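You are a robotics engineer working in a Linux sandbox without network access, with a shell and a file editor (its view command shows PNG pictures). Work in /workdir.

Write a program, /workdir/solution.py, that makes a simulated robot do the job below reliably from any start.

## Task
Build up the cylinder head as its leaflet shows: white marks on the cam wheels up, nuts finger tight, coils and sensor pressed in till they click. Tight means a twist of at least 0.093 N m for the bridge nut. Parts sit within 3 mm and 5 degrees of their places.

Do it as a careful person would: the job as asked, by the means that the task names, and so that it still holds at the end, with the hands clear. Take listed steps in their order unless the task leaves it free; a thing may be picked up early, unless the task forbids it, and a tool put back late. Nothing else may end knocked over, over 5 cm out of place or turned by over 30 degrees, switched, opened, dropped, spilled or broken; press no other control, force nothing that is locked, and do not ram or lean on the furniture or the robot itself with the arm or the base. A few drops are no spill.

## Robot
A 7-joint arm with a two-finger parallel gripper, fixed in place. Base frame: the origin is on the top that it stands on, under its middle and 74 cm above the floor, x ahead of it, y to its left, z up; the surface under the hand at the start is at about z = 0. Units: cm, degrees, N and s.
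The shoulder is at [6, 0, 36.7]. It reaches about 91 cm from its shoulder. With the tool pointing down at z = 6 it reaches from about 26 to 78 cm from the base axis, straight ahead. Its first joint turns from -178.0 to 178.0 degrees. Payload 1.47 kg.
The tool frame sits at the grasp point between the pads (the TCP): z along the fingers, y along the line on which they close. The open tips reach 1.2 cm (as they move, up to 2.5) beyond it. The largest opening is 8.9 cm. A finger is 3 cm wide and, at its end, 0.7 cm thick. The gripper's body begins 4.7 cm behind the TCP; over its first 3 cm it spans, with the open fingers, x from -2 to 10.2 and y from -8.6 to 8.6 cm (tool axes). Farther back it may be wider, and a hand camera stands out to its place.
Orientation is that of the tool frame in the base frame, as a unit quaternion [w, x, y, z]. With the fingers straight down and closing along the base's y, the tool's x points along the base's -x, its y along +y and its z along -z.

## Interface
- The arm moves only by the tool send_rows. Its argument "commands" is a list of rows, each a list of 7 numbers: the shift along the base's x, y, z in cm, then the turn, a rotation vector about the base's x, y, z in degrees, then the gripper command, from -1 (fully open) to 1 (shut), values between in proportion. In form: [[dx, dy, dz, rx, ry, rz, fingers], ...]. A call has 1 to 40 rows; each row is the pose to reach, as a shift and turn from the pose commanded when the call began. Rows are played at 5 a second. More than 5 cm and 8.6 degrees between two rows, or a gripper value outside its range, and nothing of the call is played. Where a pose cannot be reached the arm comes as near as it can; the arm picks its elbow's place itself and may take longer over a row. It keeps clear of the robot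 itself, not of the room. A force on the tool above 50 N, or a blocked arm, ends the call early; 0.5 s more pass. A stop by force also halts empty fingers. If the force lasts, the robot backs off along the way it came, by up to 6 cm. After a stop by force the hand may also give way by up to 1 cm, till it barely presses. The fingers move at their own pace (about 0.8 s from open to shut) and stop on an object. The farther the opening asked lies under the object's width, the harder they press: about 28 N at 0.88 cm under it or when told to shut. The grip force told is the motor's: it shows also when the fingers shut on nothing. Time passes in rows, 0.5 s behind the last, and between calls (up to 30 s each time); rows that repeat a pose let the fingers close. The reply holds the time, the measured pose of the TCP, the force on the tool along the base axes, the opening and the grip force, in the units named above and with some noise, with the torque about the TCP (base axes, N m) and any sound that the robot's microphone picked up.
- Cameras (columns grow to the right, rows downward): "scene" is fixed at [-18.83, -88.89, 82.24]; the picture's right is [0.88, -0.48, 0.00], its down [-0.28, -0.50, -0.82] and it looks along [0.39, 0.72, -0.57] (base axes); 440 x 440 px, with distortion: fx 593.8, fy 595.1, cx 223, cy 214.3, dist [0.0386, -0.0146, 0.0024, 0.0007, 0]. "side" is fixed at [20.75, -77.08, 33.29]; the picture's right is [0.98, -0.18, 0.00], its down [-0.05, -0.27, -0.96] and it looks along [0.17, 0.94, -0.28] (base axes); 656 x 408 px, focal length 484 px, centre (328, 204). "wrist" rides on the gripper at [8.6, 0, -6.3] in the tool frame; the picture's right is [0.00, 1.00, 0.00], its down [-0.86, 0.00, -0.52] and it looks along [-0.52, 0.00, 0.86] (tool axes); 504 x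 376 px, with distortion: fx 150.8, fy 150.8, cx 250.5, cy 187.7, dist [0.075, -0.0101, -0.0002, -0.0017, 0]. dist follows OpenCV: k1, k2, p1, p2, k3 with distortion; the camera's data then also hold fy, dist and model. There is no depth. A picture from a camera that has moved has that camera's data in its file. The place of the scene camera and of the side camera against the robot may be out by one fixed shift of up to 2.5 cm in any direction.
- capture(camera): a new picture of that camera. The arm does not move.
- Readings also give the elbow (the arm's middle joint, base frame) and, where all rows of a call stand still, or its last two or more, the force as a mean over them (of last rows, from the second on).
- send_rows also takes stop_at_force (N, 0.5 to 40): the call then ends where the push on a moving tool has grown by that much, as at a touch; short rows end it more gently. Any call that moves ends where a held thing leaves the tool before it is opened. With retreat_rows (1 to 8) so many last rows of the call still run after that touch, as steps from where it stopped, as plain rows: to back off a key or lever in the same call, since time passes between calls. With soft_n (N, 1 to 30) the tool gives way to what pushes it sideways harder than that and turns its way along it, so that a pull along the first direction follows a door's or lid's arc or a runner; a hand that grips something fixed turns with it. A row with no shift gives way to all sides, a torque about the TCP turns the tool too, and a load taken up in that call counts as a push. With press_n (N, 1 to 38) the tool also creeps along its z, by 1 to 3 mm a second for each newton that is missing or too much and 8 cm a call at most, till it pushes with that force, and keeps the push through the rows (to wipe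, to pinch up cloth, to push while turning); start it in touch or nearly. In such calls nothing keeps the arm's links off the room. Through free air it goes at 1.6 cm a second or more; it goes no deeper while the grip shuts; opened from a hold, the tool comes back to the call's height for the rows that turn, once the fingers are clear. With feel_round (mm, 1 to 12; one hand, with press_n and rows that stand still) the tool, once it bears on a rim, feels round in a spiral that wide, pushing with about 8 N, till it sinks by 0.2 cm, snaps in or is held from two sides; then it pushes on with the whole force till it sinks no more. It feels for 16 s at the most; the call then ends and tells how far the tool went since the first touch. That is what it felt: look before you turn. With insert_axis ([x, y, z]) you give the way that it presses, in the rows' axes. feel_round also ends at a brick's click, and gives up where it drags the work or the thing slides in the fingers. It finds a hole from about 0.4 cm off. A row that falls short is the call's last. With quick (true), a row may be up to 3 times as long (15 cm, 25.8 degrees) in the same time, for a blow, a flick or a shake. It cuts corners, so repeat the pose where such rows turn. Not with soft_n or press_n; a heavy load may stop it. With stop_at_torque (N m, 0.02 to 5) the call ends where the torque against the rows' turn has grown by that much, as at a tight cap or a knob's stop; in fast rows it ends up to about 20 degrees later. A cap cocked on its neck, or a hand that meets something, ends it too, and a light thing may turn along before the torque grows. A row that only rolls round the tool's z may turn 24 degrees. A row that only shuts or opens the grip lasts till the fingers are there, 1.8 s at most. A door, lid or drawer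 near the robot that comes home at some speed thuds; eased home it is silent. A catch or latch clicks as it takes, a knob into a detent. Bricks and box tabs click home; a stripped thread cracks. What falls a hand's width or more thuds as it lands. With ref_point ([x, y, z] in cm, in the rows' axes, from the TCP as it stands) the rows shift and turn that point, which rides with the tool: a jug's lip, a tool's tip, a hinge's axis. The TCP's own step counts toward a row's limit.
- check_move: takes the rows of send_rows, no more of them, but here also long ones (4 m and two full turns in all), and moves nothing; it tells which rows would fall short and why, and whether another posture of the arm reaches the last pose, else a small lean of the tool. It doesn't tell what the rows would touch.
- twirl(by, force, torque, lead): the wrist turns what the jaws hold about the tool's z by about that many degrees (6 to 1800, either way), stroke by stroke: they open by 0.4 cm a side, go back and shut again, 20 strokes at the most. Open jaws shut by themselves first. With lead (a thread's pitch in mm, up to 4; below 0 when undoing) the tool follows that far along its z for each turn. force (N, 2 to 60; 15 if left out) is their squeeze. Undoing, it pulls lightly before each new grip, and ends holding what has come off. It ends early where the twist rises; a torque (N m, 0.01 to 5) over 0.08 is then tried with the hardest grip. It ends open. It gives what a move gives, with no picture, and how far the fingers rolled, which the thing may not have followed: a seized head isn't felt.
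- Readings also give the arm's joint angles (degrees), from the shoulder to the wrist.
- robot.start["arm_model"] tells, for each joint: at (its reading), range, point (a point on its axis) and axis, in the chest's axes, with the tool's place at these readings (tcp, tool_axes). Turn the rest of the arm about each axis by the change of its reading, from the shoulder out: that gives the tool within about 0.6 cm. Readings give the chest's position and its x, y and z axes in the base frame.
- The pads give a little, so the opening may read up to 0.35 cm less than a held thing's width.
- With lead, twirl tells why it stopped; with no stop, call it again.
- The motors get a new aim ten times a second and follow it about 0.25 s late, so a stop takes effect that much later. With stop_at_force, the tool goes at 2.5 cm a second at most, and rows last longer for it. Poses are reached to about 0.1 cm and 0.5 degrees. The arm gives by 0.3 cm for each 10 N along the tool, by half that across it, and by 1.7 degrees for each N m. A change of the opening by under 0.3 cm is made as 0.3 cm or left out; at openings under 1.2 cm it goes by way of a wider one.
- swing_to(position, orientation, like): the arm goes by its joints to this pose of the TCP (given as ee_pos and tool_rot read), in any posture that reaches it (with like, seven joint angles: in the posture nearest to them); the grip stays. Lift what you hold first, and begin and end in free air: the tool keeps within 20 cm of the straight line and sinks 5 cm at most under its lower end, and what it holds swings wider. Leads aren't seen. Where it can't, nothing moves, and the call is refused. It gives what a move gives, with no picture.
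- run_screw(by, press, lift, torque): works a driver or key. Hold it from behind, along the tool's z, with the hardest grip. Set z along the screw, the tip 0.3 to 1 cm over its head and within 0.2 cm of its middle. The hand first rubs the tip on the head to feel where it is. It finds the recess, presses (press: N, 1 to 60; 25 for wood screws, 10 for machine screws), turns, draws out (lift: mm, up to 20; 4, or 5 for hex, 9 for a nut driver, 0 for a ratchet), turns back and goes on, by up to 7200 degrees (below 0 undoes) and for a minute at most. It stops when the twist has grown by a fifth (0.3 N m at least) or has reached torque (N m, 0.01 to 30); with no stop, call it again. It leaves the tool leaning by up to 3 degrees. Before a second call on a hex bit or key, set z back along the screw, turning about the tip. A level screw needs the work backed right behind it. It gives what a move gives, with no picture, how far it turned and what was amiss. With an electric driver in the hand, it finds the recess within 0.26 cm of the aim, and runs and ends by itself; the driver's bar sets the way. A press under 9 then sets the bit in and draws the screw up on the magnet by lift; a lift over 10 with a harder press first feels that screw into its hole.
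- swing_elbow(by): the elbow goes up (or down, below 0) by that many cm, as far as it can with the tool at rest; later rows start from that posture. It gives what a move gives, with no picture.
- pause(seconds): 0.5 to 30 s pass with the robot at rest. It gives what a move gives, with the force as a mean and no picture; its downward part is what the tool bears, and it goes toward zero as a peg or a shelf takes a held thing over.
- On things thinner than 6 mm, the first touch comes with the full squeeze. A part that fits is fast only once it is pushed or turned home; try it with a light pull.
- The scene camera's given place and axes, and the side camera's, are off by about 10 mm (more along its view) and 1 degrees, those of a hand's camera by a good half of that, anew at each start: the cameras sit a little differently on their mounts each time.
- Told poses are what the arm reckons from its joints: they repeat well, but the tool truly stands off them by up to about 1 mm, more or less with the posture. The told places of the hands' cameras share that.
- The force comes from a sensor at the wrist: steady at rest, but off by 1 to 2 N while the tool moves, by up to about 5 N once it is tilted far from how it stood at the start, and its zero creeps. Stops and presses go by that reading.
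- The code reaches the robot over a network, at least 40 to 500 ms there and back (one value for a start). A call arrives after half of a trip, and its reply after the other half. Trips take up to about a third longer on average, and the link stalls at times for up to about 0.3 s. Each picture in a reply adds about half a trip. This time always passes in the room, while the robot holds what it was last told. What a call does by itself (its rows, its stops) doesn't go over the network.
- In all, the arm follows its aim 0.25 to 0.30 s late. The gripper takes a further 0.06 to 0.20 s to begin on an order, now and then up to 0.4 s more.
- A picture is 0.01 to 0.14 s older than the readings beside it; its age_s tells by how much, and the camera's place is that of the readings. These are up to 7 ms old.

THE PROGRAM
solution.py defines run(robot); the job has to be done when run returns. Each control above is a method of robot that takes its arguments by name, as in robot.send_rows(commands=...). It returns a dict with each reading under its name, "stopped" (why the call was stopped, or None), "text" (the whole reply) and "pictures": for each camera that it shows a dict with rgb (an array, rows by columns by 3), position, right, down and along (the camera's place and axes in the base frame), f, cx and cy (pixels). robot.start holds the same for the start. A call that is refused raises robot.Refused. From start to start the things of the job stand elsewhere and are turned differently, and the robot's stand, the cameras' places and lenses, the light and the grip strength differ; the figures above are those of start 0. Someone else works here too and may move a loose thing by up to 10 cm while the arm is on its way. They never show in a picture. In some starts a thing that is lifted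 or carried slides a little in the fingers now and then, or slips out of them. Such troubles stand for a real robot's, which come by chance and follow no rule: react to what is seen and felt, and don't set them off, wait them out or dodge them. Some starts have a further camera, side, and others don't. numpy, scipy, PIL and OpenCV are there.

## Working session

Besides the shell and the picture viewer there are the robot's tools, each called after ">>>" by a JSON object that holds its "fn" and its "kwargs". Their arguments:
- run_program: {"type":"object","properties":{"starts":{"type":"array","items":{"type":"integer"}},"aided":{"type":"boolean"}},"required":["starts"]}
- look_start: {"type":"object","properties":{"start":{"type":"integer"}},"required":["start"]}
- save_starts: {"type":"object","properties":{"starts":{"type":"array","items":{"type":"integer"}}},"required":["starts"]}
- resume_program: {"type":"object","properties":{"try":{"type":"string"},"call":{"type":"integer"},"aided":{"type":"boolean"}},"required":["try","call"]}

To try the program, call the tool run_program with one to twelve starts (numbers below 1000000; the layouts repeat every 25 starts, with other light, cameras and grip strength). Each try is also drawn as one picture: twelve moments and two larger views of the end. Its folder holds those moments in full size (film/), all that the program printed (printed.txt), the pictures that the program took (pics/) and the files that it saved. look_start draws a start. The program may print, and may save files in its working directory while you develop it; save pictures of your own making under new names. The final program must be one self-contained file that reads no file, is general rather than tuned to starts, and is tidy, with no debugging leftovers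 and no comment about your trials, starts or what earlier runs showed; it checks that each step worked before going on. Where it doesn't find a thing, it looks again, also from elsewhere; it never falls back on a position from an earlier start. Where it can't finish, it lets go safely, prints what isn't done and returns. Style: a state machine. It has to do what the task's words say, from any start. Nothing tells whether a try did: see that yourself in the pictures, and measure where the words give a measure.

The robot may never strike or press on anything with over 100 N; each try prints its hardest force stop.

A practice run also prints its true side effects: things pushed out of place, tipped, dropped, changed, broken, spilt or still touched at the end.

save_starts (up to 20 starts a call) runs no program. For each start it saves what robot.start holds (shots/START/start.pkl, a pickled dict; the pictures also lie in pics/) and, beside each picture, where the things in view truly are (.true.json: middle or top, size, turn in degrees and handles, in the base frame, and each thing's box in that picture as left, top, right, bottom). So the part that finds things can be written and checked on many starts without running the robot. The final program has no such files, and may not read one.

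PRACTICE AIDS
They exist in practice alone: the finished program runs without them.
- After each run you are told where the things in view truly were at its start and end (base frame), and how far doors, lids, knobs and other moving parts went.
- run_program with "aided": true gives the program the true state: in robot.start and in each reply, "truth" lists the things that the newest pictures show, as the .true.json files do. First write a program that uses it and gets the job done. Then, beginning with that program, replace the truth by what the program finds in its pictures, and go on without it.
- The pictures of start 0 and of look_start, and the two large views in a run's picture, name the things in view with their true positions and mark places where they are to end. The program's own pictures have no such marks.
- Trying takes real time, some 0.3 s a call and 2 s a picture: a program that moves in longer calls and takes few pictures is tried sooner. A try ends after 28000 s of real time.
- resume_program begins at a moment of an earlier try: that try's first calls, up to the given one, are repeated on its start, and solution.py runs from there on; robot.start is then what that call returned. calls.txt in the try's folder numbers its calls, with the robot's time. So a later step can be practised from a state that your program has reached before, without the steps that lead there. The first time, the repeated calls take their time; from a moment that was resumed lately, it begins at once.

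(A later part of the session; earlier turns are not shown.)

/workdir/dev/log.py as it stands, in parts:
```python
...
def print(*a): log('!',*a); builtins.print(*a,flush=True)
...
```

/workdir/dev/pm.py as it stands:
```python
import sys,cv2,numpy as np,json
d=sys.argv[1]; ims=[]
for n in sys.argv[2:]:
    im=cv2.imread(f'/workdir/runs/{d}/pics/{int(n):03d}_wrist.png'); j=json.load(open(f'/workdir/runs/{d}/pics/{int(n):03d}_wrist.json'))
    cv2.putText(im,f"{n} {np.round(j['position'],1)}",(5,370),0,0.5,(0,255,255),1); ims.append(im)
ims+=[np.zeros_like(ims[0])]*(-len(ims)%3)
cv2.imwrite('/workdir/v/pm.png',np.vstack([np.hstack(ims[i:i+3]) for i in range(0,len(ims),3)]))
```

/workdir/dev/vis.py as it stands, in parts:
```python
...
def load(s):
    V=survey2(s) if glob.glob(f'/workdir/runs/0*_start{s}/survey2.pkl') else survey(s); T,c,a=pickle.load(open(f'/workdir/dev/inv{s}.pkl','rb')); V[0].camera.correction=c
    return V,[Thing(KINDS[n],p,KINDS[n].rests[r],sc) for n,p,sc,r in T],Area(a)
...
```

```bash
cd /workdir && python3 - <<'E'
import glob,json,os,numpy as np
for run in ('056_start350',):
    N=sorted(int(os.path.basename(f).split('_')[0]) for f in glob.glob(f'runs/{run}/pics/*_wrist.png'))
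    C=[l.split() for l in open(f'runs/{run}/calls.txt') if l.split()[-1]=='capture']
    print(len(N),len(C))
    for n,c in list(zip(N[1:],C))[-112:]:
        j=json.load(open(f'runs/{run}/pics/{n:03d}_wrist.json')); e=np.array(j['position']); a=np.array(j['along'])
        print(n,c[0],c[1],e.round().astype(int),(e-a*e[2]/a[2])[:2].round().astype(int),end=' | ')
E
```

```text
376 375
2402 2316 3440.9 [ 23 -15  28] [ 40 -15] | 2405 2319 3443.6 [32 -7 28] [40  7] | 2409 2323 3449.2 [ 61 -27  28] [ 44 -27] | 2414 2328 3456.9 [60 45 28] [43 45] | 2417 2331 3461.5 [18 69 28] [27 54] | 2420 2334 3465.1 [43 45 28] [60 45] | 2424 2338 3470.7 [-17  52  28] [ 1 52] | 2427 2341 3475.8 [15 54 28] [-3 54] | 2432 2346 3485.2 [ -3 -30  28] [ 14 -30] | 2435 2349 3488.3 [  2 -38  28] [ 10 -23] | 2438 2352 3497.9 [ -3 -30  28] [ 15 -30] | 2442 2356 3502.3 [ 31 -15  28] [39  0] | 2445 2359 3504.8 [31  0 28] [39 15] | 2448 2362 3510.2 [39 15 28] [31  0] | 2451 2365 3512.9 [39  0 28] [ 31 -15] | 2454 2368 3516.6 [ 61 -27  28] [ 44 -27] | 2459 2373 3525.0 [60 45 28] [43 45] | 2462 2376 3528.7 [18 69 28] [27 54] | 2465 2379 3532.2 [29 55 28] [46 55] | 2468 2382 3536.1 [29 54 28] [37 39] | 2471 2385 3539.4 [-17  52  28] [ 1 52] | 2474 2388 3545.3 [15 54 28] [-3 54] | 2478 2392 3550.8 [ 9 36 28] [18 22] | 2481 2395 3554.9 [51 -3 28] [ 42 -18] | 2488 2402 3571.9 [35 41 12] [29 46] | 2496 2410 3590.9 [32 48  9] [32 37] | 2504 2418 3603.2 [27 38  9] [45 48] | 2514 2427 3620.7 [38 30 12] [30 39] | 2522 2435 3633.3 [42 43  9] [25 53] | 2529 2442 3642.2 [60 45 28] [43 45] | 2532 2445 3647.5 [29 55 28] [46 55] | 2535 2448 3650.0 [24 47 28] [41 47] | 2538 2451 3653.4 [16 60 28] [24 45] | 2541 2454 3656.2 [-3 54 28] [14 54] | 2544 2457 3658.8 [-3 42 28] [14 42] | 2547 2460 3664.3 [15 54 28] [-3 54] |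 2551 2464 3670.5 [32 -8 28] [40  7] | 2554 2467 3672.7 [ 31 -15  28] [39  0] | 2557 2470 3676.1 [ 36 -23  28] [28 -8] | 2560 2473 3679.2 [ 38 -28  28] [ 47 -14] | 2563 2476 3683.5 [ 61 -27  28] [ 44 -27] | 2567 2480 3687.7 [  9 -36  28] [ 18 -22] | 2570 2483 3690.6 [ -3 -30  28] [ 14 -30] | 2573 2486 3698.2 [  2 -38  28] [ 10 -23] | 2576 2489 3700.8 [ 17 -33  28] [ 25 -19] | 2579 2492 3703.6 [ 31 -15  28] [39  0] | 2582 2495 3709.1 [39  0 28] [ 31 -15] | 2585 2498 3711.6 [39 15 28] [31  0] | 2588 2501 3714.2 [23 29 28] [31 14] | 2591 2504 3716.7 [ 9 36 28] [18 22] | 2594 2507 3720.4 [29 54 28] [37 39] | 2597 2510 3723.8 [18 69 28] [27 54] | 2600 2513 3728.2 [43 45 28] [60 45] | 2603 2516 3733.7 [60 45 28] [43 45] | 2606 2519 3737.3 [15 54 28] [-2 54] | 2609 2522 3743.3 [-17  52  28] [ 0 52] | 2614 2527 3751.1 [ 61 -27  28] [ 44 -27] | 2622 2535 3768.4 [34 41 13] [42 39] | 2631 2544 3790.3 [38 34 10] [34 40] | 2640 2552 3805.2 [41 45  9] [35 36] | 2648 2560 3817.6 [30 48  9] [36 39] | 2656 2568 3831.8 [21 35 15] [22 44] | 2663 2575 3845.2 [15 54 28] [-2 54] | 2666 2578 3849.8 [16 60 28] [24 45] | 2669 2581 3852.6 [-3 54 28] [14 54] | 2672 2584 3856.0 [24 47 28] [41 47] | 2675 2587 3859.3 [29 55 28] [46 55] | 2678 2590 3864.6 [60 45 28] [43 45] | 2683 2595 3871.6 [ 61 -27  28] [ 44 -27] | 2686 2598 3875.9 [ 38 -28  28] [ 47 -14] | 2689 2601 3879.0 [ 36 -22  28] [28 -8] | 2692 2604 3883.2 [ 31 -15  28] [39 -1] | 2695 2607 3885.4 [32 -8 28] [40  7] | 2699 2611 3889.7 [  9 -36  28] [ 18 -22] | 2702 2614 3892.6 [ -3 -30  28] [ 14 -30] | 2707 2619 3899.9 [-3 42 28] [14 42] | 2713 2625 3915.1 [35 41 12] [30 46] | 2721 2633 3928.8 [41 38 10] [35 49] | 2729 2641 3942.0 [38 48 10] [27 41] | 2737 2649 3956.1 [28 44 10] [41 44] | 2744 2656 3965.2 [24 47 28] [41 47] | 2747 2659 3968.6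 [16 60 28] [24 45] | 2750 2662 3971.4 [-3 54 28] [14 54] | 2753 2665 3974.7 [-3 42 28] [14 42] | 2756 2668 3980.2 [15 54 28] [-3 54] | 2759 2671 3983.8 [60 45 28] [43 45] | 2762 2674 3989.8 [29 55 28] [47 55] | 2769 2680 3997.2 [ 61 -27  28] [ 44 -27] | 2772 2683 4002.3 [ 38 -29  28] [ 47 -14] | 2775 2686 4005.4 [ 36 -23  28] [28 -8] | 2778 2689 4008.9 [ 31 -15  28] [39 -1] | 2781 2692 4011.1 [32 -8 28] [40  7] | 2785 2696 4015.2 [  9 -36  28] [ 18 -22] | 2788 2699 4018.2 [ -3 -30  28] [ 14 -30] | 2791 2702 4026.5 [  2 -37  28] [ 10 -23] | 2794 2705 4029.1 [ 17 -33  28] [ 25 -19] | 2797 2708 4031.9 [ 31 -15  28] [39 -1] | 2800 2711 4037.5 [39  0 28] [ 31 -15] | 2803 2714 4040.0 [39 15 28] [31  0] | 2806 2717 4042.6 [23 29 28] [31 14] | 2809 2720 4045.1 [ 9 36 28] [18 22] | 2812 2723 4048.9 [29 54 28] [37 39] | 2815 2726 4052.2 [18 69 28] [27 54] | 2818 2729 4056.7 [60 45 28] [43 45] | 2821 2732 4060.4 [15 54 28] [-2 54] | 2824 2735 4066.3 [-17  52  28] [ 0 52] | 2828 2739 4072.6 [40 22 28] [31 37] | 2833 2744 4078.9 [ 61 -27  28] [ 44 -27] | 2841 2752 4098.5 [34 42 12] [29 47] | 2849 2760 4114.0 [42 41  9] [32 46] | 2857 2768 4127.6 [34 49  9] [34 38] | 2865 2776 4141.2 [26 41  9] [36 47] | 
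```

```bash
cd /workdir && python3 dev/pm.py 056_start350 2488 2496 2504 2514 2522 2622 2631 2640 2648 2713 2721 2729
```

```text
(no output)
```

View /workdir/v/pm.png

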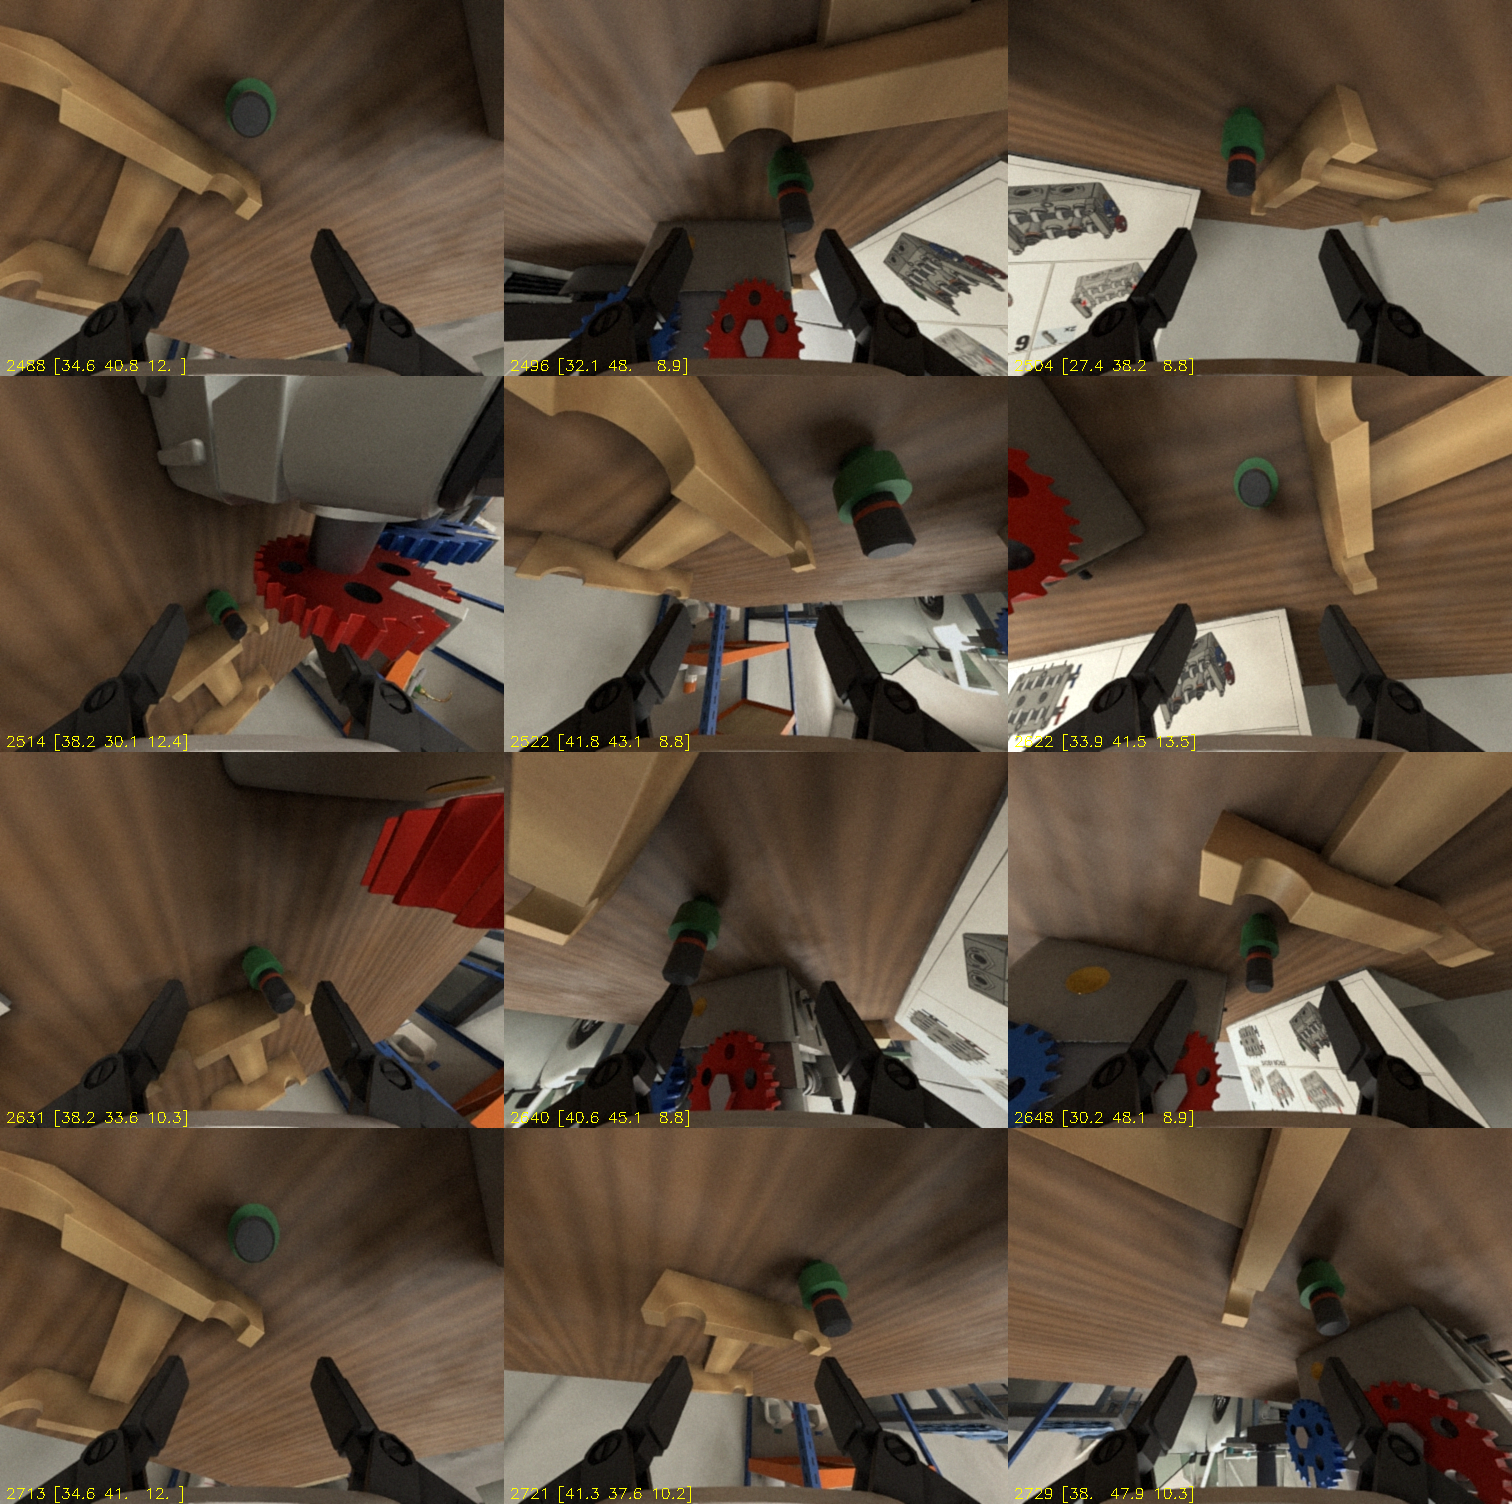

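```bash
cd /workdir && cat src/30_things.py | sed -n 1,269p
```

```text
# ---------------------------------------------------------------------------------------------------------
# The things on the bench
# ---------------------------------------------------------------------------------------------------------

Colour = Enum("Colour", "BENCH PINE GREY DULL DARK WHITE RED BLUE GREEN ORANGE")


@dataclass
class Mark:
    """Points, in a thing's frame, that show a colour in every picture or, if not `present`, never do.

    `share` is the part of them that can be seen at a time.
    """
    colour: Colour
    points: np.ndarray
    present: bool = True
    share: float = 1.0


@dataclass(eq=False)
class Rest:
    """A way to stand or lie, how far height, roll and pitch may differ from it, and how high a holder encloses it.

    One on top of another thing has that thing as its `perch`.
    """
    pose: np.ndarray
    slack: tuple = (0.0, 0.0, 0.0)
    enclosed: float = 0.0
    perch: "Thing" = None

    @property
    def on_head(self):
        return bool(self.perch) and self.perch.kind is HEAD


@dataclass(eq=False)
class Kind:
    """What a thing is like. `outlines` are the edges that show in pictures, `grain` the size of its marks.

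    The first of its `rests` is the way that it is put down on the bench; `upsets` are further ways that it may
    lie in after a fall. `flanks` are edges that only show then, and `detail` holds those that tell the ways apart.
    """
    name: str
    solids: list
    outlines: list
    marks: list
    grain: float
    rests: tuple = (Rest(np.eye(4)),)
    upsets: tuple = ()
    flanks: tuple = ()
    detail: "Kind" = None

    @cached_property
    def balls(self):
        return balls_of(self.solids)

    @cached_property
    def middle(self):
        ends = np.array([solid.pose[:3, 3] + side * solid.extent for solid in self.solids for side in BOTH])
        return (ends.min(0) + ends.max(0)) / 2

    @cached_property
    def size(self):
        """How far it reaches from its middle."""
        return np.max(length(self.balls[:, :3] - self.middle) + self.balls[:, 3])

    @cached_property
    def is_round(self):
        return all(solid.round and length(solid.pose[:2, 3]) < 1e-6 for solid in self.solids)

    def marks_in(self, rest):
        """Against the head's grey, only the marks that are present tell anything."""
        return [mark for mark in self.marks if mark.present or not rest.on_head]


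@dataclass(eq=False)
class Thing:
    kind: Kind
    pose: np.ndarray
    rest: Rest = None
    score: float = 0.0
    examined: bool = False

    @property
    def solids(self):
        return placed(self.kind.solids, self.pose)

    @property
    def middle(self):
        return apply(self.pose, self.kind.middle)


BOTH = np.array([-1.0, 1.0])


def frame_points(x, y, z, step):
    """Points on a level rectangle round the z axis."""
    return np.r_[lattice(spread(-x, x, step), BOTH * y, z), lattice(BOTH * x, spread(-y, y, step)[1:-1], z)]


def lying(height, pitch=0.0):
    """The pose of a round part whose z axis lies along the bench, its origin at that height."""
    return shift(0, 0, height) @ turn(Y, 90.0 - pitch)


def flipped(height):
    """The pose of a part of that height that is turned upside down."""
    return shift(0, 0, height) @ turn(X, 180.0)


# The head's frame: origin on the bench under the deck's middle, x toward the sensor's boss, y toward "EX".
BORES = lattice([-6.1, -2.3, 2.3, 6.1], BOTH * 4.2, 7.0)
WELLS = lattice(BOTH * 4.2, 0, 7.0)
STUDS = lattice(BOTH * 9.6, BOTH * 6.63, 12.5)
BOSS = np.array([12.9, 0.0, 8.2])


def head_kind():
    deck = box((-10.55, 10.55), (-7.85, 7.85), (0, 7))
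    walls = [box(BOTH + end * 9.57, ys, (7, 9.6)) for end in BOTH for ys in ((-7.75, -5.43), (-3, 3), (5.43, 7.75))]
    saddles = [box(BOTH + end * 9.57, (-7, 7), (7, 8.4)) for end in BOTH]
    studs = [cylinder(0.37, (9.6, z), x, y) for x, y, z in STUDS]
    boss = cylinder(1.6, (4.5, BOSS[2]), BOSS[0])
    flanks = [box((-11, 11), (-7.85, 7.85), (0, 6.6)), box((-7.5, 7.5), (-9.6, 9.6), (1.5, 5.5))]
    holes = ([circle(1.43, z, x, y) for x, y, z in BORES] + [circle(1.05, z, x, y) for x, y, z in WELLS]
             + [circle(radius, 7, 0, y) for y in BOTH * 6.45 for radius in (1.07, 0.6)]
             + [circle(radius, BOSS[2], BOSS[0]) for radius in (1.6, 0.93)])
    marks = [Mark(Colour.GREY, np.r_[lattice(0, 0, 4), frame_points(9.3, 6.5, 4, 5)]),
             Mark(Colour.GREY, np.r_[frame_points(12.5, 10.5, 7, 6), frame_points(6, 4, 12, 6)], False),
             Mark(Colour.GREY, np.r_[frame_points(9.6, 7, 6.5, 4), lattice(BOTH * 9.6, [-6.6, 0, 6.6], 9)]),
             Mark(Colour.GREY, lattice([12.3, 13.5], BOTH * 0.6, 7.5))]
    return Kind("cylinder head", [deck, *walls, *saddles, *studs, boss, *flanks], walls + studs + holes, marks, 1.5)


def leaflet_kind():
    """Its frame: origin at the middle of its foot, x toward the reader."""
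    lean = shift(z=0.6) @ turn(Y, -30.0)
    sheet = box((0, 0), BOTH * 21.05, (0, 30.05)).at(lean)
    marks = [Mark(Colour.WHITE, apply(lean, lattice(0, [0, -18, -9, 9, 18], [2, 14, 27]))),
             Mark(Colour.BENCH, np.r_[lattice(2.5, spread(-20, 20, 5)), lattice([-2, -6], BOTH * 24)]),
             Mark(Colour.WHITE, apply(lean, lattice(0, spread(-19.5, 19.5, 5), 1.2)))]
    solids = [box((-2, 0), BOTH * 21.05, (0, 30.05)).at(lean), box((-20, 0), BOTH * 21, (0, 0.6)),
              box((-20, -5), BOTH * 21, (0, 9)), box((-20, -10.5), BOTH * 21, (9, 18))]
    return Kind("leaflet", solids, [sheet], marks, 2.0)


def slab_kind(name, x, y, z):
    slab = box((-x, x), (-y, y), (0, z))
    marks = [Mark(Colour.PINE, np.r_[lattice(0, 0, z / 2), frame_points(x - 0.9, y - 0.9, z - 0.3, 4)]),
             Mark(Colour.PINE, lattice(spread(-x, x, 4), BOTH * (y + 1.5), z), False),
             Mark(Colour.PINE, lattice(BOTH * (x + 1.5), spread(-y, y, 3), z), False)]
    return Kind(name, [slab], [slab], marks, 1.2)


def rack_kind():
    spine = box((-9.5, 9.5), (-2.05, 2.05), (0, 0.8))
    bars = [box(BOTH * 0.8 + end * 9.57, ys, (0, z)) for end in BOTH
            for ys, z in (((-7, 7), 2.7), ((-7, -5.9), 4), ((-3.3, 3.3), 4), ((5.9, 7), 4))]
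    outlines = [spine] + [box(BOTH * 0.8 + end * 9.57, (-7, 7), (0, 4)) for end in BOTH]
    marks = [Mark(Colour.PINE, lattice([0, -6, -3, 3, 6], [0, -1.2, 1.2], 0.6)),
             Mark(Colour.PINE, lattice(BOTH * 9.57, [-6.4, -2.2, 0, 2.2, 6.4], 3.2)),
             Mark(Colour.PINE, np.r_[lattice(spread(-6, 6, 3), BOTH * 3.5, 0.8), frame_points(12, 9, 3, 6)], False)]
    return Kind("camshaft rack", [spine, *bars], outlines, marks, 1.0)


def tappet_kind():
    body = cylinder(1.4, (0, 2.6))
    marks = [Mark(Colour.GREY, np.r_[lattice(0, 0, 2.6), ring(0.95, 2.6, 6)]), Mark(Colour.GREY, ring(2.1, 2.6), False)]
    rests, upsets = [Rest(shift()), Rest(shift(z=1.0), enclosed=1.5)], [Rest(lying(1.4)), Rest(flipped(2.6))]
    rims = [circle(1.39, 2.67), circle(1.15, 2.67), circle(1.36, 0.05), circle(1.17, 0)]
    return Kind("tappet", [body], rims, marks, 0.5, rests, upsets, [cylinder(1.4, (0.1, 2.5))])


def camshaft_kind(name, colour):
    """Its frame: x along the shaft from the wheel to the tail, z toward the white mark."""
    lobes = [-4.0, -0.25, 4.4, 8.25]
    faces = (-12.05, -11.05)
    wheel, bolt, white_mark = rod(3.1, faces), rod(0.85, (-12.7, -12)), box((-12.17, -10.93), BOTH * 0.34, (1.9, 3.33))
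    holes = [rod(0.42, (x, x), 0, -1.93).at(turn(X, angle)) for x in faces for angle in np.arange(0.0, 360, 72)]
    detail = Kind("cam wheel", [rod(2.95, faces), white_mark, bolt], [white_mark, *holes],
                  [Mark(Colour.GREY, lattice([-12.15, -10.95], 0, [2.3, 2.7, 3.1]), share=0.6)], 0.4)
    shaft = ([rod(1.6, BOTH * 0.15 + x) for x in (-8.9, -6.1)] + [rod(1.5, BOTH * 0.65 + x) for x in lobes]
             + [rod(1.18, (-8.9, -6.1)), rod(1.18, (10.55, 12.7)), rod(1.02, (-11.1, 10.6))])
    noses = [rod(0.85, BOTH * 0.65 + x, 1.35 * side) for x, side in zip(lobes, (1, 1, -1, -1))]
    marks = [Mark(colour, apply(shift(-11.55) @ turn(Y, 90.0), np.roll(ring(2.3, 0, 10), -2, 0))),
             Mark(Colour.GREY, lattice(spread(-8, 12, 2))),
             Mark(Colour.GREY, np.r_[lattice([-2.1, 2.1, 6.3, 11], BOTH * 2.2), lattice(14.2, [-1, 0, 1])], False)]
    rests = [Rest(shift(z=2.3) @ turn(Y, 4.5), (0.3, 10, 2)), Rest(shift(z=4.0), (0.3, 10, 2)),
             Rest(shift(z=4.2) @ turn(Y, -5.0), (1.5, 10, 7))]
    upsets = [Rest(rests[0].pose @ turn(X, roll), (0.4, 15, 3)) for roll in np.arange(30.0, 360, 30)]
    return Kind(name, [wheel, *shaft, *noses], [wheel, white_mark, *shaft, *noses], marks, 0.8, rests, upsets, detail=detail)


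def bridge_kind():
    parts = [box((-5.55, 5.55), (-0.98, 0.98), (0, 2.15))] + [cylinder(1.03, (0, 2.15), end * 6.63) for end in BOTH]
    holes = [circle(0.43, 2.15, end * 6.63) for end in BOTH]
    marks = [Mark(Colour.GREY, lattice([0, -1.8, 1.8, -3.6, 3.6, -5.4, 5.4], 0, 1.8)),
             Mark(Colour.GREY, lattice(spread(-6, 6, 3), BOTH * 2.2, 2.1), False),
             Mark(Colour.GREY, lattice(BOTH * 7.1, BOTH * 0.4, 1.9)),
             Mark(Colour.GREY, lattice(BOTH * 8.8, [-1, 0, 1], 2.1), False)]
    chord = box(BOTH * 0.3, (0, 0), (1.18, 1.18))
    arches = [chord.at(shift(x, y) @ turn(Y, angle)) for x, y, angle in zip(*product(BOTH * 4.2, BOTH * 0.98, spread(-68, 68, 28)))]
    upsets = [Rest(shift(z=0.98) @ turn(X, 90.0)), Rest(flipped(2.15))]
    return Kind("bridge", parts, parts + holes, marks, 0.8, upsets=upsets, detail=Kind("arches", parts, arches, [], 0.6))


def nut_kind():
    parts = [cylinder(0.83, (0, 0.25)), cylinder(0.69, (0.25, 1.35))]
    marks = [Mark(Colour.DARK, np.r_[lattice(0, 0, 0.65), ring(0.35, 0.65, 4)]), Mark(Colour.DARK, ring(1.6, 0.9), False),
             Mark(Colour.GREY, ring(1.8, 0.9), False)]
    upsets = [Rest(lying(0.82, -7.0), (0.05, 0, 4)), Rest(flipped(1.35))]
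    return Kind("nut", parts, [*parts, circle(0.4, 1.35), circle(0.4, 0)], marks, 0.4, upsets=upsets)


def coil_kind():
    """Its frame, like the sensor's: origin at the tip, z along the body."""
    parts = [cylinder(1.0, (0, 2.6)), cylinder(1.0, (2.6, 9.75)), cylinder(1.43, (9.75, 12.45)), cylinder(0.8, (12.45, 13.6)),
             cylinder(1.5, (10.1, 10.78))]
    marks = [Mark(Colour.DULL, lattice(0, 0, [11.7, 0.7, 1.3, 1.9]), share=0.8),
             Mark(Colour.ORANGE, ring(1.45, 10.45, 12), share=0.25),
             Mark(Colour.GREY, lattice(0, 0, [*spread(3.5, 9, 1.2), 11.7, 12.9]), share=0.55),
             Mark(Colour.GREY, lattice(0, BOTH * 2.1, [1, 4, 7]), False)]
    rests = [Rest(lying(0.95, 3.3), (0.5, 0, 6)), Rest(shift()), Rest(shift(z=1.0), (0.6, 1, 1), 3.6)]
    return Kind("coil", parts, parts, marks, 0.7, rests)


def sensor_kind():
    parts = [cylinder(0.8, (0, 2.4)), cylinder(1.3, (2.4, 4.3)), cylinder(0.8, (4.3, 5.5)), cylinder(0.85, (1.53, 1.88))]
    marks = [Mark(Colour.GREEN, np.r_[lattice(0, 0, [3.4, 4.8]), ring(0.7, 3.4, 4)]),
             Mark(Colour.GREY, lattice(0, 0, [0.4, 0.8])),
             Mark(Colour.GREEN, np.r_[lattice(0, 0, [0.3, 6.6]), lattice(0, BOTH * 2.1, 3.4)], False)]
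    rests = [Rest(lying(1.3), (0.2, 0, 8)), Rest(lying(2.6), (0.5, 0, 12)), Rest(shift()), Rest(shift(z=1.2), (0.3, 1, 1), 3.6)]
    return Kind("sensor", parts, parts, marks, 0.5, rests)


HEAD, LEAFLET, RACK = head_kind(), leaflet_kind(), rack_kind()
TRAY, BOARD = slab_kind("tappet tray", 12.0, 5.8, 1.5), slab_kind("coil board", 10.5, 3.4, 3.6)
INLET_CAM, EXHAUST_CAM = camshaft_kind("inlet camshaft", Colour.BLUE), camshaft_kind("exhaust camshaft", Colour.RED)
CAMS = INLET_CAM, EXHAUST_CAM
TAPPET, BRIDGE, NUT, COIL, SENSOR = tappet_kind(), bridge_kind(), nut_kind(), coil_kind(), sensor_kind()

# How many there are of each loose thing, in the order of looking for them, and the score from which a find counts.
STOCK = {TRAY: (1, 0.5), BOARD: (1, 0.5), RACK: (1, 0.45), INLET_CAM: (1, 0.45), EXHAUST_CAM: (1, 0.45), COIL: (2, 0.5),
         SENSOR: (1, 0.47), BRIDGE: (2, 0.62), TAPPET: (8, 0.52), NUT: (4, 0.66)}


@dataclass(eq=False)
class Seat:
    """A part's place in the head's frame.

    The part can first touch the head `entry` above that pose, and is let go when it is at most `release` above it.
    """
    kind: Kind
    pose: np.ndarray
    entry: float
    release: float = 0.0

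    @property
    def clicks(self):
        return self.kind in (COIL, SENSOR)


SEATS = ([Seat(TAPPET, shift(x, y, 5.4), 1.6, 0.6) for x, y, _ in BORES]
         + [Seat(INLET_CAM, shift(-2.07, -4.2, 9.6), 1.8), Seat(EXHAUST_CAM, shift(-2.07, 4.2, 9.6), 1.8)]
         + [Seat(BRIDGE, shift(x, 0, 9.6) @ turn(Z, 90.0), 2.9) for x in BOTH * 9.6]
         + [Seat(NUT, shift(x, y, 11.7), 0.8, 0.8) for x, y, _ in STUDS[[0, 3, 1, 2]]]
         + [Seat(COIL, shift(x, y, 2.7), 4.3, 0.3) for x, y, _ in WELLS] + [Seat(SENSOR, shift(BOSS[0], 0, 5.8), 2.4, 0.5)])
```

```bash
cd /workdir && cat src/62_grips.py; cat dev/mkstate.py dev/x_res.py; cat dev/log.py
```

```text
# ---------------------------------------------------------------------------------------------------------
# Ways to hold the parts
# ---------------------------------------------------------------------------------------------------------

PAD_HALF_WIDTH, PAD_LENGTH = 1.55, 3.4
SPINS = turn(Z, np.arange(0.0, 360.0, 15.0))
ENDS = turn(Z, [0.0, 180.0])


@dataclass(eq=False)
class Grip:
    """The tool's pose in a part's frame, the part's width there, and whether it can be fitted while held so."""
    tool: np.ndarray
    width: float
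    cost: float = 0.0
    fits: bool = True


@dataclass
class Section:
    """A piece of a part that the pads can take: `span` along the z axis of each of the `frames`.

    A slant of 0 points the tool down that axis, one of 90 across it, and the pads end `reach` beyond it. Along
    the axis they are placed by their lowest corner (`floors`) or by their middle (`middles`). The part's
    `weight` acts at the height `balance`. A hold that the part can roll out of has a `cost` of its own.
    """
    width: float
    span: tuple
    slants: tuple
    reaches: tuple
    floors: tuple = ()
    middles: tuple = ()
    frames: tuple = (np.eye(4),)
    weight: float = 0.0
    balance: float = 0.0
    cost: float = 0.0

    def hold(self, tool, heights):
        """How firmly the pads lie on the axis at these heights, from 0 at their border to 1."""
        x, _, z = apply(inverse(tool), lattice(0, 0, heights)).T
        tip = tip_reach(self.width)
        return ramp(np.minimum.reduce([PAD_HALF_WIDTH - np.abs(x), tip - z, z - tip + PAD_LENGTH]), 0.0, 0.7) + 1e-9

    def grips(self):
        heights, anywhere = spread(*self.span, 0.05), spread(-6, 6, 0.05)
        for slant, reach in itertools.product(self.slants, self.reaches):
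            level = turn(Y, -float(slant)) @ POINTING_DOWN
            corners = apply(level, lattice(BOTH * PAD_HALF_WIDTH, 0, tip_reach(self.width)))
            level = moved(level, [reach - corners[:, 0].max(), 0, -corners[:, 2].min()])
            middle = np.average(anywhere, weights=self.hold(level, anywhere))
            for height in [*self.floors, *np.subtract(self.middles, middle)]:
                tool = moved(level, height * Z)
                hold = self.hold(tool, heights)
                held = 0.05 * hold.sum()
                strain = self.weight * abs(np.average(heights, weights=hold) - self.balance) / held
                if held > 0.2 and strain < 14:
                    cost = self.cost + 0.5 / held + 0.06 * strain + 0.05 * abs(reach - PAD_HALF_WIDTH)
                    yield from (Grip(frame @ tool @ end, self.width, cost) for frame in self.frames for end in ENDS)


def shaft_frames(spins, y=0.0, z=0.0):
    """Frames whose z axis runs along a part's x axis, and whose x axis points down at a spin of 0."""
    return shift(0, y, z) @ turn(X, np.asarray(spins, float)) @ turn(Y, 90.0)


SLANTS = np.arange(0, 181, 15)
LOBES = Section(3.7, (-4.65, 0.4), (75, 90, 105), (1.4,), (), (-2.1,), shaft_frames([0, 180], 0.35), 6.7, -1.7)
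NOSES = [LOBES, replace(LOBES, slants=(60, 120), reaches=(1.45,)), replace(LOBES, slants=(45, 52, 128, 135), reaches=(1.9,))]
CAM_SECTIONS = [*NOSES, *(replace(section, frames=shaft_frames([-15, 15, 165, 195], 0.35), cost=0.6) for section in NOSES),
                replace(LOBES, width=3.0, frames=shaft_frames([70, 90, 110, 250, 270, 290])),
                Section(2.04, (0.4, 3.75), (90,), (1.0,), (), (2.07,), shaft_frames(np.arange(0, 360, 15)), 6.7, -1.7)]
BRIDGE_FACES = shaft_frames([0, 90, 180, 270], z=1.07)
SECTIONS = {
    TAPPET: [Section(2.8, (0, 2.6), SLANTS[:7], (1.15, 1.55, 2.1), (0.3, 1.25), frames=(shift(), flipped(2.6))),
             Section(2.6, (-1.0, 1.0), (0,), (0.8, 1.55, 2.3), (-0.9, -0.4), frames=(shift(z=1.3) @ turn(X, 90.0),), cost=0.5)],
    INLET_CAM: CAM_SECTIONS,
    EXHAUST_CAM: CAM_SECTIONS,
    BRIDGE: [Section(2.0, (-7.3, 7.3), SLANTS[2:7], (0.75,), (), np.arange(-6.4, 6.5, 1.6), BRIDGE_FACES, 1.4),
             Section(2.0, (-3.0, 3.0), (75, 90), (0.35,), (), (0.0,), BRIDGE_FACES @ shift(-0.72), 1.4)],
    NUT: [Section(1.4, (0.25, 1.3), SLANTS[:7], (0.55, 1.0, 1.55, 2.1), (0.42,)),
          Section(1.4, (0.25, 1.3), (97,), (0.52,), (0.4,)),
          Section(1.6, (0.9, 1.35), SLANTS[:7], (0.6, 1.55, 2.1), (0.2,), frames=(flipped(1.35),))],
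    COIL: [Section(3.0, (9.75, 12.45), SLANTS[:10], (0.9, 1.25, 1.55, 2.1), (8.8, 9.5, 10.3), weight=1.9, balance=7.5),
           Section(2.0, (0, 9.75), SLANTS[2:11], (0.8,), (), np.arange(1.4, 8, 1.6), weight=1.9, balance=7.5)],
    SENSOR: [Section(2.6, (2.4, 4.3), SLANTS[:10], (0.5, 1.05, 1.55, 2.1), (1.5, 2.0, 2.5)),
             Section(1.6, (0, 1.5), SLANTS[4:9], (0.9,), (), (-0.6, -0.1)),
             Section(1.6, (4.3, 5.5), SLANTS[4:9], (0.9,), (), (6.1, 6.4)),
             Section(5.5, (-0.7, 0.7), (0,), (0.8, 1.55, 2.3), (-0.9, -0.4), frames=(shift(z=2.75) @ turn(X, 90.0),))],
}

# How parts are held in their seats: a camshaft to turn it, a coil or the sensor to press it home.
WHEEL_RIM = Section(6.3, (-12.05, -11.05), SLANTS[4:9], (0.6, 1.2), (), (-12.2,), shaft_frames([0]))
SEATED_SECTIONS = {INLET_CAM: WHEEL_RIM, EXHAUST_CAM: WHEEL_RIM,
                   COIL: Section(3.0, (9.75, 12.45), SLANTS[:4], (1.55,), (9.6,), frames=SPINS[:12]),
                   SENSOR: Section(2.6, (2.4, 4.3), SLANTS[:3], (1.55,), (2.75,), frames=SPINS[:12])}


def symmetries(kind):
    return SPINS if kind.is_round else ENDS if kind is BRIDGE else ENDS[:1]


def can_fit(kind, tool):
    """Whether a part held so can be fitted: nuts and bridges have to be held from above and near their middle."""
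    slant, middle = angle_between(tool[:3, 2], -Z), apply(inverse(tool), kind.middle)
    return kind not in (NUT, BRIDGE) or slant < 35 and abs(middle[0]) < 2.5


@lru_cache(maxsize=None)
def grips_of(kind):
    """The grips in which nothing but the pads touches the part."""
    found = []
    for section in SECTIONS[kind]:
        grips, balls = list(section.grips()), np.concatenate(finger_balls(round(section.width + 0.4, 1)))
        room = ball_room(np.array([grip.tool for grip in grips]), balls, kind.solids)
        found += [replace(grip, fits=can_fit(kind, grip.tool)) for grip, gap in zip(grips, room) if gap > 0.05]
    return found


# ---------------------------------------------------------------------------------------------------------
# Ways for the hand to a part's place and away from it
# ---------------------------------------------------------------------------------------------------------

WIDE, NARROW, SNUG, NUT_OPENING = 1.8, 0.8, 0.45, 2.3
HOVER_HEIGHT = 17.5
CARRY_HEIGHTS = np.array([10.0, 13.0, 15.7, HOVER_HEIGHT])
STEEPEST_LEAN = 78.0


@dataclass
class Lane:
    """Straight lines from a place up to where the arm can swing, and the arm's posture up there."""
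    stops: list
    joints: np.ndarray


@dataclass
class Visit:
    """A pose of the empty hand, the arm's posture there, and the lane that leads to it."""
    tool: np.ndarray
    joints: np.ndarray
    lane: Lane


@dataclass
class Way:
    """Where the part and the tool are at a place, how far the fingers open there, and the lanes of the empty
    and the loaded hand."""
    part: np.ndarray
    tool: np.ndarray
    opening: float
    empty: Lane
    loaded: Lane
    cost: float


def load_of(kind, grip):
    """The balls of a held part in the tool frame."""
    return np.c_[apply(inverse(grip.tool), kind.balls[:, :3]), kind.balls[:, 3]]


def lean_cost(tools):
    lean = angle_between(tools[..., :3, 2], -Z) / 45
    return 0.5 * lean + 0.4 * lean ** 2


class Place:
    """A pose at which a part is picked up or put down. It has to rise by `lift` before it can move sideways.

    Where it is `screwed` on, the hand needs room to turn, and would rather hold it on the tool's own axis. The
    fingers open by the first of the `plays` more than its width if there is room for that, else by the second.
    Tool poses near the `barred` ones are not used.
    """

    def __init__(self, kind, pose, obstacles, barred=(), lift=0.7, screwed=False, plays=(WIDE, NARROW)):
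        self.kind, self.pose, self.obstacles, self.barred, self.lift, self.screwed = kind, pose, obstacles, barred, lift, screwed
        self.plays, self.own, self.ways, self.supply = plays, placed(kind.solids, pose), {}, {}

    def choices(self, grip):
        """Those of the part's like poses at which the tool points downward and its tips are above the bench."""
        parts = self.pose @ symmetries(self.kind)
        tools = parts @ grip.tool
        corners = apply(tools, lattice(BOTH * PAD_HALF_WIDTH, BOTH * (grip.width + self.plays[1] + 1.4) / 2, tip_reach(grip.width)))
        return parts[(angle_between(tools[:, :3, 2], -Z) < STEEPEST_LEAN) & (corners[..., 2].min(1) > TIP_MARGIN)]

    def holding_cost(self, grip):
        return self.screwed * (4 * length(grip.tool[:2, 3]) + angle_between(grip.tool[:3, 2], -Z) / 8)

    def least_cost(self, grip):
        return lean_cost(self.choices(grip) @ grip.tool).min(initial=np.inf) + self.holding_cost(grip)

    def way(self, grip):
        """The best way to the place with that grip, or None."""
        if grip not in self.ways:
            self.supply[grip] = self.find_ways(grip)
            self.reject(grip)
        return self.ways[grip]

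    def reject(self, grip):
        """Goes on to the next best way with that grip."""
        self.ways[grip] = next(self.supply[grip], None)

    def find_ways(self, grip):
        parts = np.array([part for part in self.choices(grip) if not any(is_near(part @ grip.tool, tool) for tool in self.barred)])
        if not len(parts):
            return
        tools, load = parts @ grip.tool, load_of(self.kind, grip)
        most, least = np.add(grip.width, self.plays).tolist()
        wide, narrow, shut = (hand_room(tools, opening, self.obstacles) for opening in (most, least, grip.width))
        wide = np.minimum(wide, hand_room(tools, most, [BENCH]) + 0.3)
        free = np.flatnonzero((np.minimum(narrow, shut) > 0) & (hand_room(tools, least, [BENCH]) > 0))
        if not len(free):
            return
        joints, costs = best_postures(tools[free], self.obstacles + [BENCH], load)
        costs += lean_cost(tools[free]) + 0.5 * np.maximum(1 - np.minimum(narrow, shut)[free], 0) + 0.3 * (wide[free] < 0.3)
        for k in np.argsort(costs)[:min(np.isfinite(costs).sum(), 5)]:
            tool, opening = tools[free[k]], most if wide[free[k]] > 0.3 else least
            if self.screwed and np.ptp(turning_room(tool, joints[k], self.pose[:3, 3], NUT_OPENING, self.obstacles)) < 70:
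                continue
            empty = self.lane(tool, joints[k], opening, NO_LOAD)
            loaded = empty and self.lane(tool, joints[k], grip.width, load)
            if loaded:
                yield Way(parts[free[k]], tool, opening, empty, loaded, costs[k] + self.holding_cost(grip))

    def visits(self, tools, gap, room, most, costs=0.0):
        """Visits to up to so many of the tool poses, the easiest first; `room` is what the hand has to spare at each."""
        costs = costs + lean_cost(tools) + 0.5 * np.maximum(1 - room, 0)
        free = np.argsort(np.where(room > 0, costs, np.inf))[:min(np.sum(room > 0), 150)]
        if len(free):
            joints, posture_costs = best_postures(tools[free], self.obstacles + [BENCH])
            for k in np.argsort(costs[free] + posture_costs)[:min(np.isfinite(posture_costs).sum(), most)]:
                lane = self.lane(tools[free[k]], joints[k], gap, NO_LOAD)
                if lane:
                    yield Visit(tools[free[k]], joints[k], lane)

    def lane(self, tool, joints, gap, load):
        """A free lane from the tool's pose upward, or None.

        The empty hand would rather back along its fingers. A part is lifted no higher than it has to be.
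        """
        back, start = -tool[:3, 2], moved(tool, self.lift * Z * bool(len(load)))
        outward = unit((tool[:3, 3] - SHOULDER) * [1, 1, 0])
        exits = [8 * back, 3 * Z, 9 * unit(back * [1, 1, 0]), 4 * back + 6 * outward]
        balls = np.concatenate([*finger_balls(round(gap, 1)), load])
        for way_out in ([exits[1], exits[0], *exits[2:]] if len(load) else exits):
            stops = [tool, start, moved(start, way_out)]
            lowest = np.min(apply(stops[-1], balls[:, :3])[:, 2] - balls[:, 3])
            tops = moved(stops[-1], np.outer(np.maximum(CARRY_HEIGHTS - lowest, 0.5), Z))
            roomy = tops[ball_room(tops, balls, self.obstacles + STAND) > 3.0] if len(load) else []
            stops.append([*roomy, tops[-1]][0])
            tools = along(stops, 1.2)
            if (hand_room(tools, gap, self.obstacles + [BENCH]).min() > -0.03
                    and (len(load) or hand_room(tools, gap, self.own).min() > -TIP_MARGIN)
                    and ball_room(along(stops[1:], 1.2), load, self.obstacles + STAND).min() > -0.2):
                track = follow(joints, along(stops, 3.0))
                if track is not None and arm_room(track, self.obstacles + [BENCH], load).min() > 0:
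                    return Lane([stop for stop, before in zip(stops[1:], stops) if not np.allclose(stop, before)], track[-1])
        return None


def best_grip(start, end, grips, limit=np.inf):
    """The grip that serves both places best, and its cost; None and infinity if none stays under the limit."""
    bounds = np.array([grip.cost + start.least_cost(grip) for grip in grips])
    bounds += [end.least_cost(grip) if np.isfinite(bound) else 0.0 for grip, bound in zip(grips, bounds)]
    best, best_cost = None, np.inf
    for k in np.argsort(bounds):
        if bounds[k] + 0.8 >= min(best_cost, limit):
            break
        grip = grips[k]
        if start.way(grip) and end.way(grip):
            cost = grip.cost + start.way(grip).cost + end.way(grip).cost
            if cost < min(best_cost, limit):
                best, best_cost = grip, cost
    return best, best_cost
from vis import *
def make(src,gap,spot,out):
    D=pickle.load(open(src,'rb')); sc,cam=restore(D); S=D['scene']
    S['loose']=[t for t in S['loose'] if t[0]!='tappet']
    proto=next(iter(S['fitted'].values()))
    S['fitted']={k:('tappet',sc.head.pose@SEATS[k].pose,1.0,0) for k in range(8) if length((sc.head.pose@SEATS[k].pose)[:2,3]-gap)>1}
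    D['quest']=('tappet',np.array(spot,float),0); print(len(S['fitted'])); pickle.dump(D,open(out,'wb'))
make('../runs/052_start331/state483.pkl',[32.2,3.9],[8,-33,10],'A_state700.pkl')
make('../runs/052_start337/state476.pkl',[32.2,23.9],[31,18,10],'B_state760.pkl')

_run,_choose=run,Job.choose
def _stop(s): return State.FINISH if all(seat in s.scene.fitted for seat in SEATS[:8]) else _choose(s)
Job.choose=_stop
def run(robot):
    global RESUME
    t=robot.start['time_s']; RESUME='/workdir/dev/'+('C_state441.pkl' if t<750 else 'A_state700.pkl' if t<1000 else 'B_state724.pkl')
    _run(robot)


import pickle, time, os, copy
def fmt(a):
    if isinstance(a,np.ndarray): return '['+' '.join(f'{x:.2f}' if abs(x)<20 else f'{x:.1f}' for x in a.ravel())+']'
    return f'{a:.2f}' if isinstance(a,(float,np.floating)) else str(a)
import builtins, resource
def log(*a):
    with open('log.txt','a') as f: builtins.print(*map(fmt,a),file=f)
def print(*a): log('!',*a); builtins.print(*a,flush=True)
def log_trouble(e):
    import traceback
    if not isinstance(e,Setback): log(traceback.format_exc())
def log_tail(job): return ' '.join(l for l in job.arm.robot.last['text'].split('\n') if 'rolled' in l)[:150]
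def log_truth(job,thing):
    T=[t for t in job.arm.robot.truth if thing.kind.name.split()[-1] in t['name'] and 'board' not in t['name'] and 'rack' not in t['name'] and 'tray' not in t['name'] and not (thing.kind is BRIDGE and 'nut' in t['name']) and not('camshaft' in t['name'] and thing.kind.name!=t['name'])]
    if not T: return ''
    mid=thing.middle if thing.kind is not HEAD else apply(thing.pose,[1.7,0,6.25])
    t=min(T,key=lambda t:length(t['centre']-mid)); return 'T'+fmt(t['centre']-mid)+f"t{t.get('tilt')}"
def log_tilt(thing):
    T=[t for t in Counting.me.truth if t['name']==thing.kind.name]; return f"tilt{T[0].get('tilt')}" if T else ''
def log_views(job,tag,views): pickle.dump(snapshot(job,views=[pack(v) for v in views],seat=SEATS.index(job.seat),truth=job.arm.robot.truth),open(f'{tag}{job.arm.robot.n}.pkl','wb'))
def log_examined(job,thing,seen,views):
    log('  examined',seen.kind.name,len(views),'tilt',angle_between(seen.pose[:3,2],Z),'score',seen.score,seen.middle,log_truth(job,seen))
    pickle.dump(snapshot(job,views=[pack(v) for v in views],far=[pack(v) for v in job.quest.views[:8]],kind=thing.kind.name,pose=thing.pose,seen=seen.pose),open(f'exam{job.arm.robot.n}.pkl','wb'))
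class Counting:
    def __init__(s,robot): Counting.me=s; s.r=robot; s.n=0; s.t=0; s.pics=0; s.Refused=robot.Refused; s.start=robot.start; s.last=robot.start; s.truth=[]; s.truths={}
    def __getattr__(s,name):
        def f(**kw):
            try: r=getattr(s.r,name)(**kw)
            except s.Refused as e: log('    refused',name,str(e)[:170]); raise
            s.n+=1; s.t=r.get('time_s',s.t)
            if 'ee_pos' in r: s.last=r
            if name=='capture' and r.get('truth'):
                s.truth=r['truth']; s.truth=s.truth['things'] if isinstance(s.truth,dict) and 'things' in s.truth else s.truth
                with open('truth.pkl','ab') as g: pickle.dump((s.n,s.truth),g)
            if 'heard' in r.get('text',''): log('   ',[l for l in r['text'].split('\n') if 'heard' in l],name,s.n)
            if re.search('left the|limit|block',r.get('stopped') or '') or r.get('stopped') and not kw.get('stop_at_force') and not kw.get('feel_round') and name!='twirl': log('    stopped',name,s.n,r['stopped'][:150],np.array(r.get('ee_pos')),r.get('finger_gap'))
            if name=='check_move' and r.get('would fall short'): log('    check_move:',r['text'][:260].replace('\n',' '))
            return r
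        return f
def pack(v): return dict(rgb=v.rgb,told=v.told,focal=v.focal,centre=v.centre,lens=v.lens,gap=v.gap)
_init=View.__init__
def _view(s,picture,camera,gap): _init(s,picture,camera,gap); s.gap=gap
View.__init__=_view
def things_of(sc): 
    f=lambda t:(t.kind.name,t.pose,t.score,(t.rest.pose,t.rest.slack,t.rest.enclosed) if t.rest else 0)
    return dict(head=f(sc.head),leaflet=f(sc.leaflet),loose=[f(t) for t in sc.loose],fitted={SEATS.index(s):f(t) for s,t in sc.fitted.items()},area=sc.area.hull.points[sc.area.hull.vertices])
def snapshot(job,**more):
    c=job.arm.camera; return dict(scene=things_of(job.scene),mount=c.mount,correction=c.correction,gains=c.gains,opening=job.arm.opening,**more)
def log_state(job,state):
    r=job.arm.robot; log(f'{state.name} #{r.n} t{r.t:.0f} cpu{time.process_time():.0f} m{resource.getrusage(0).ru_maxrss//1024}')
    if state is State.CHOOSE: pickle.dump(snapshot(job,quest=job.quest and (job.quest.kind.name,job.quest.spot,job.quest.rounds)),open(f'state{r.n}.pkl','wb'))
def log_scene(job,views):
    sc=job.scene; log('  scene',len(views),' '.join(f"{k.name[:3]}:{min([t.score for t in sc.parts(k)]+[1]):.2f}"+(f'(-{sc.missing(k)})' if sc.missing(k) else '') for k in STOCK))
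    pickle.dump(snapshot(job,views=[pack(v) for v in views]),open(f'views{job.arm.robot.n}.pkl','wb'))
def log_plan(job):
    p=job.plan; lean=lambda T:round(angle_between(T[:3,2],-Z))
    if isinstance(p,Push): log('  plan push',p.thing.kind.name,p.thing.middle,p.contact,p.stroke,lean(p.visit.tool),p.visit.tool[2,3],'top'*int(p.by_top)); return
    log('  plan',SEATS.index(job.seat),p.thing.kind.name,p.thing.middle,f'STAGE t{angle_between(p.stage.pose[:3,2],Z):.0f} h{p.stage.height}' if p.stage else '',p.cost,'w',p.grip.width,'lean',lean(p.start.way(p.grip).tool),lean(p.end.way(p.grip).tool))
def log_hand(job,view,tag):
    kind=job.plan.thing.kind; frame=view.tool@shift(z=1.5); out=[]; prior=view.tool@inverse(job.grip.tool)
    out=[fit_edges(Thing(kind,prior),[view],[0.05,0.05,0,0,0,0],frame)]
    if tag=='now':
        p=seen_in_fingers(Thing(kind,prior),view).pose
        if not np.allclose(p,prior): out+=['SLID',apply(p,kind.middle)-apply(prior,kind.middle),turn_between(prior,p)]
    log('  hand',tag,job.arm.robot.n,*out,job.arm.gap,log_truth(job,Thing(kind,prior)))
    pickle.dump(snapshot(job,kind=kind.name,grip=job.grip.tool,width=job.grip.width,gap=job.arm.gap),open(f'hand{job.arm.robot.n}.pkl','wb'))
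ALL={k.name:k for k in (HEAD,LEAFLET,*STOCK)}
def restore(D):
    f=lambda n,p,sc,r:Thing(ALL[n],p,ALL[n].rests[r] if isinstance(r,int) else Rest(*r),sc); S=D['scene']; area=Area(S['area']); area.inset=1.0
    sc=Scene(f(*S['head']),f(*S['leaflet']),area); sc.loose=[f(*t) for t in S['loose']]; sc.fitted={SEATS[k]:f(*t) for k,t in S['fitted'].items()}
    return sc,Camera(D['mount'],D['correction'],D['gains'])
RESUME=None
def run(robot):
    robot=Counting(robot)
    if RESUME is None: return guarded(Job(robot),State.SURVEY)
    D=pickle.load(open(RESUME,'rb')); robot.n=int(RESUME.split('state')[-1][:-4])
    robot.start=dict(robot.r.pause(seconds=.5)); robot.start['pictures']=robot.r.capture(camera='wrist')['pictures']; robot.n+=2
    job=Job(robot); job.scene,job.arm.camera=restore(D); job.arm.opening=D['opening']; q=D.get('quest'); job.quest=Quest(ALL[q[0]],q[1]) if q else None; job.scene.upset|={ALL[q[0]]} if q else set()
    guarded(job,State.CHOOSE)
def guarded(job,state):
    try: job.run(state)
    except Exception:
        import traceback; log(traceback.format_exc()); raise
```

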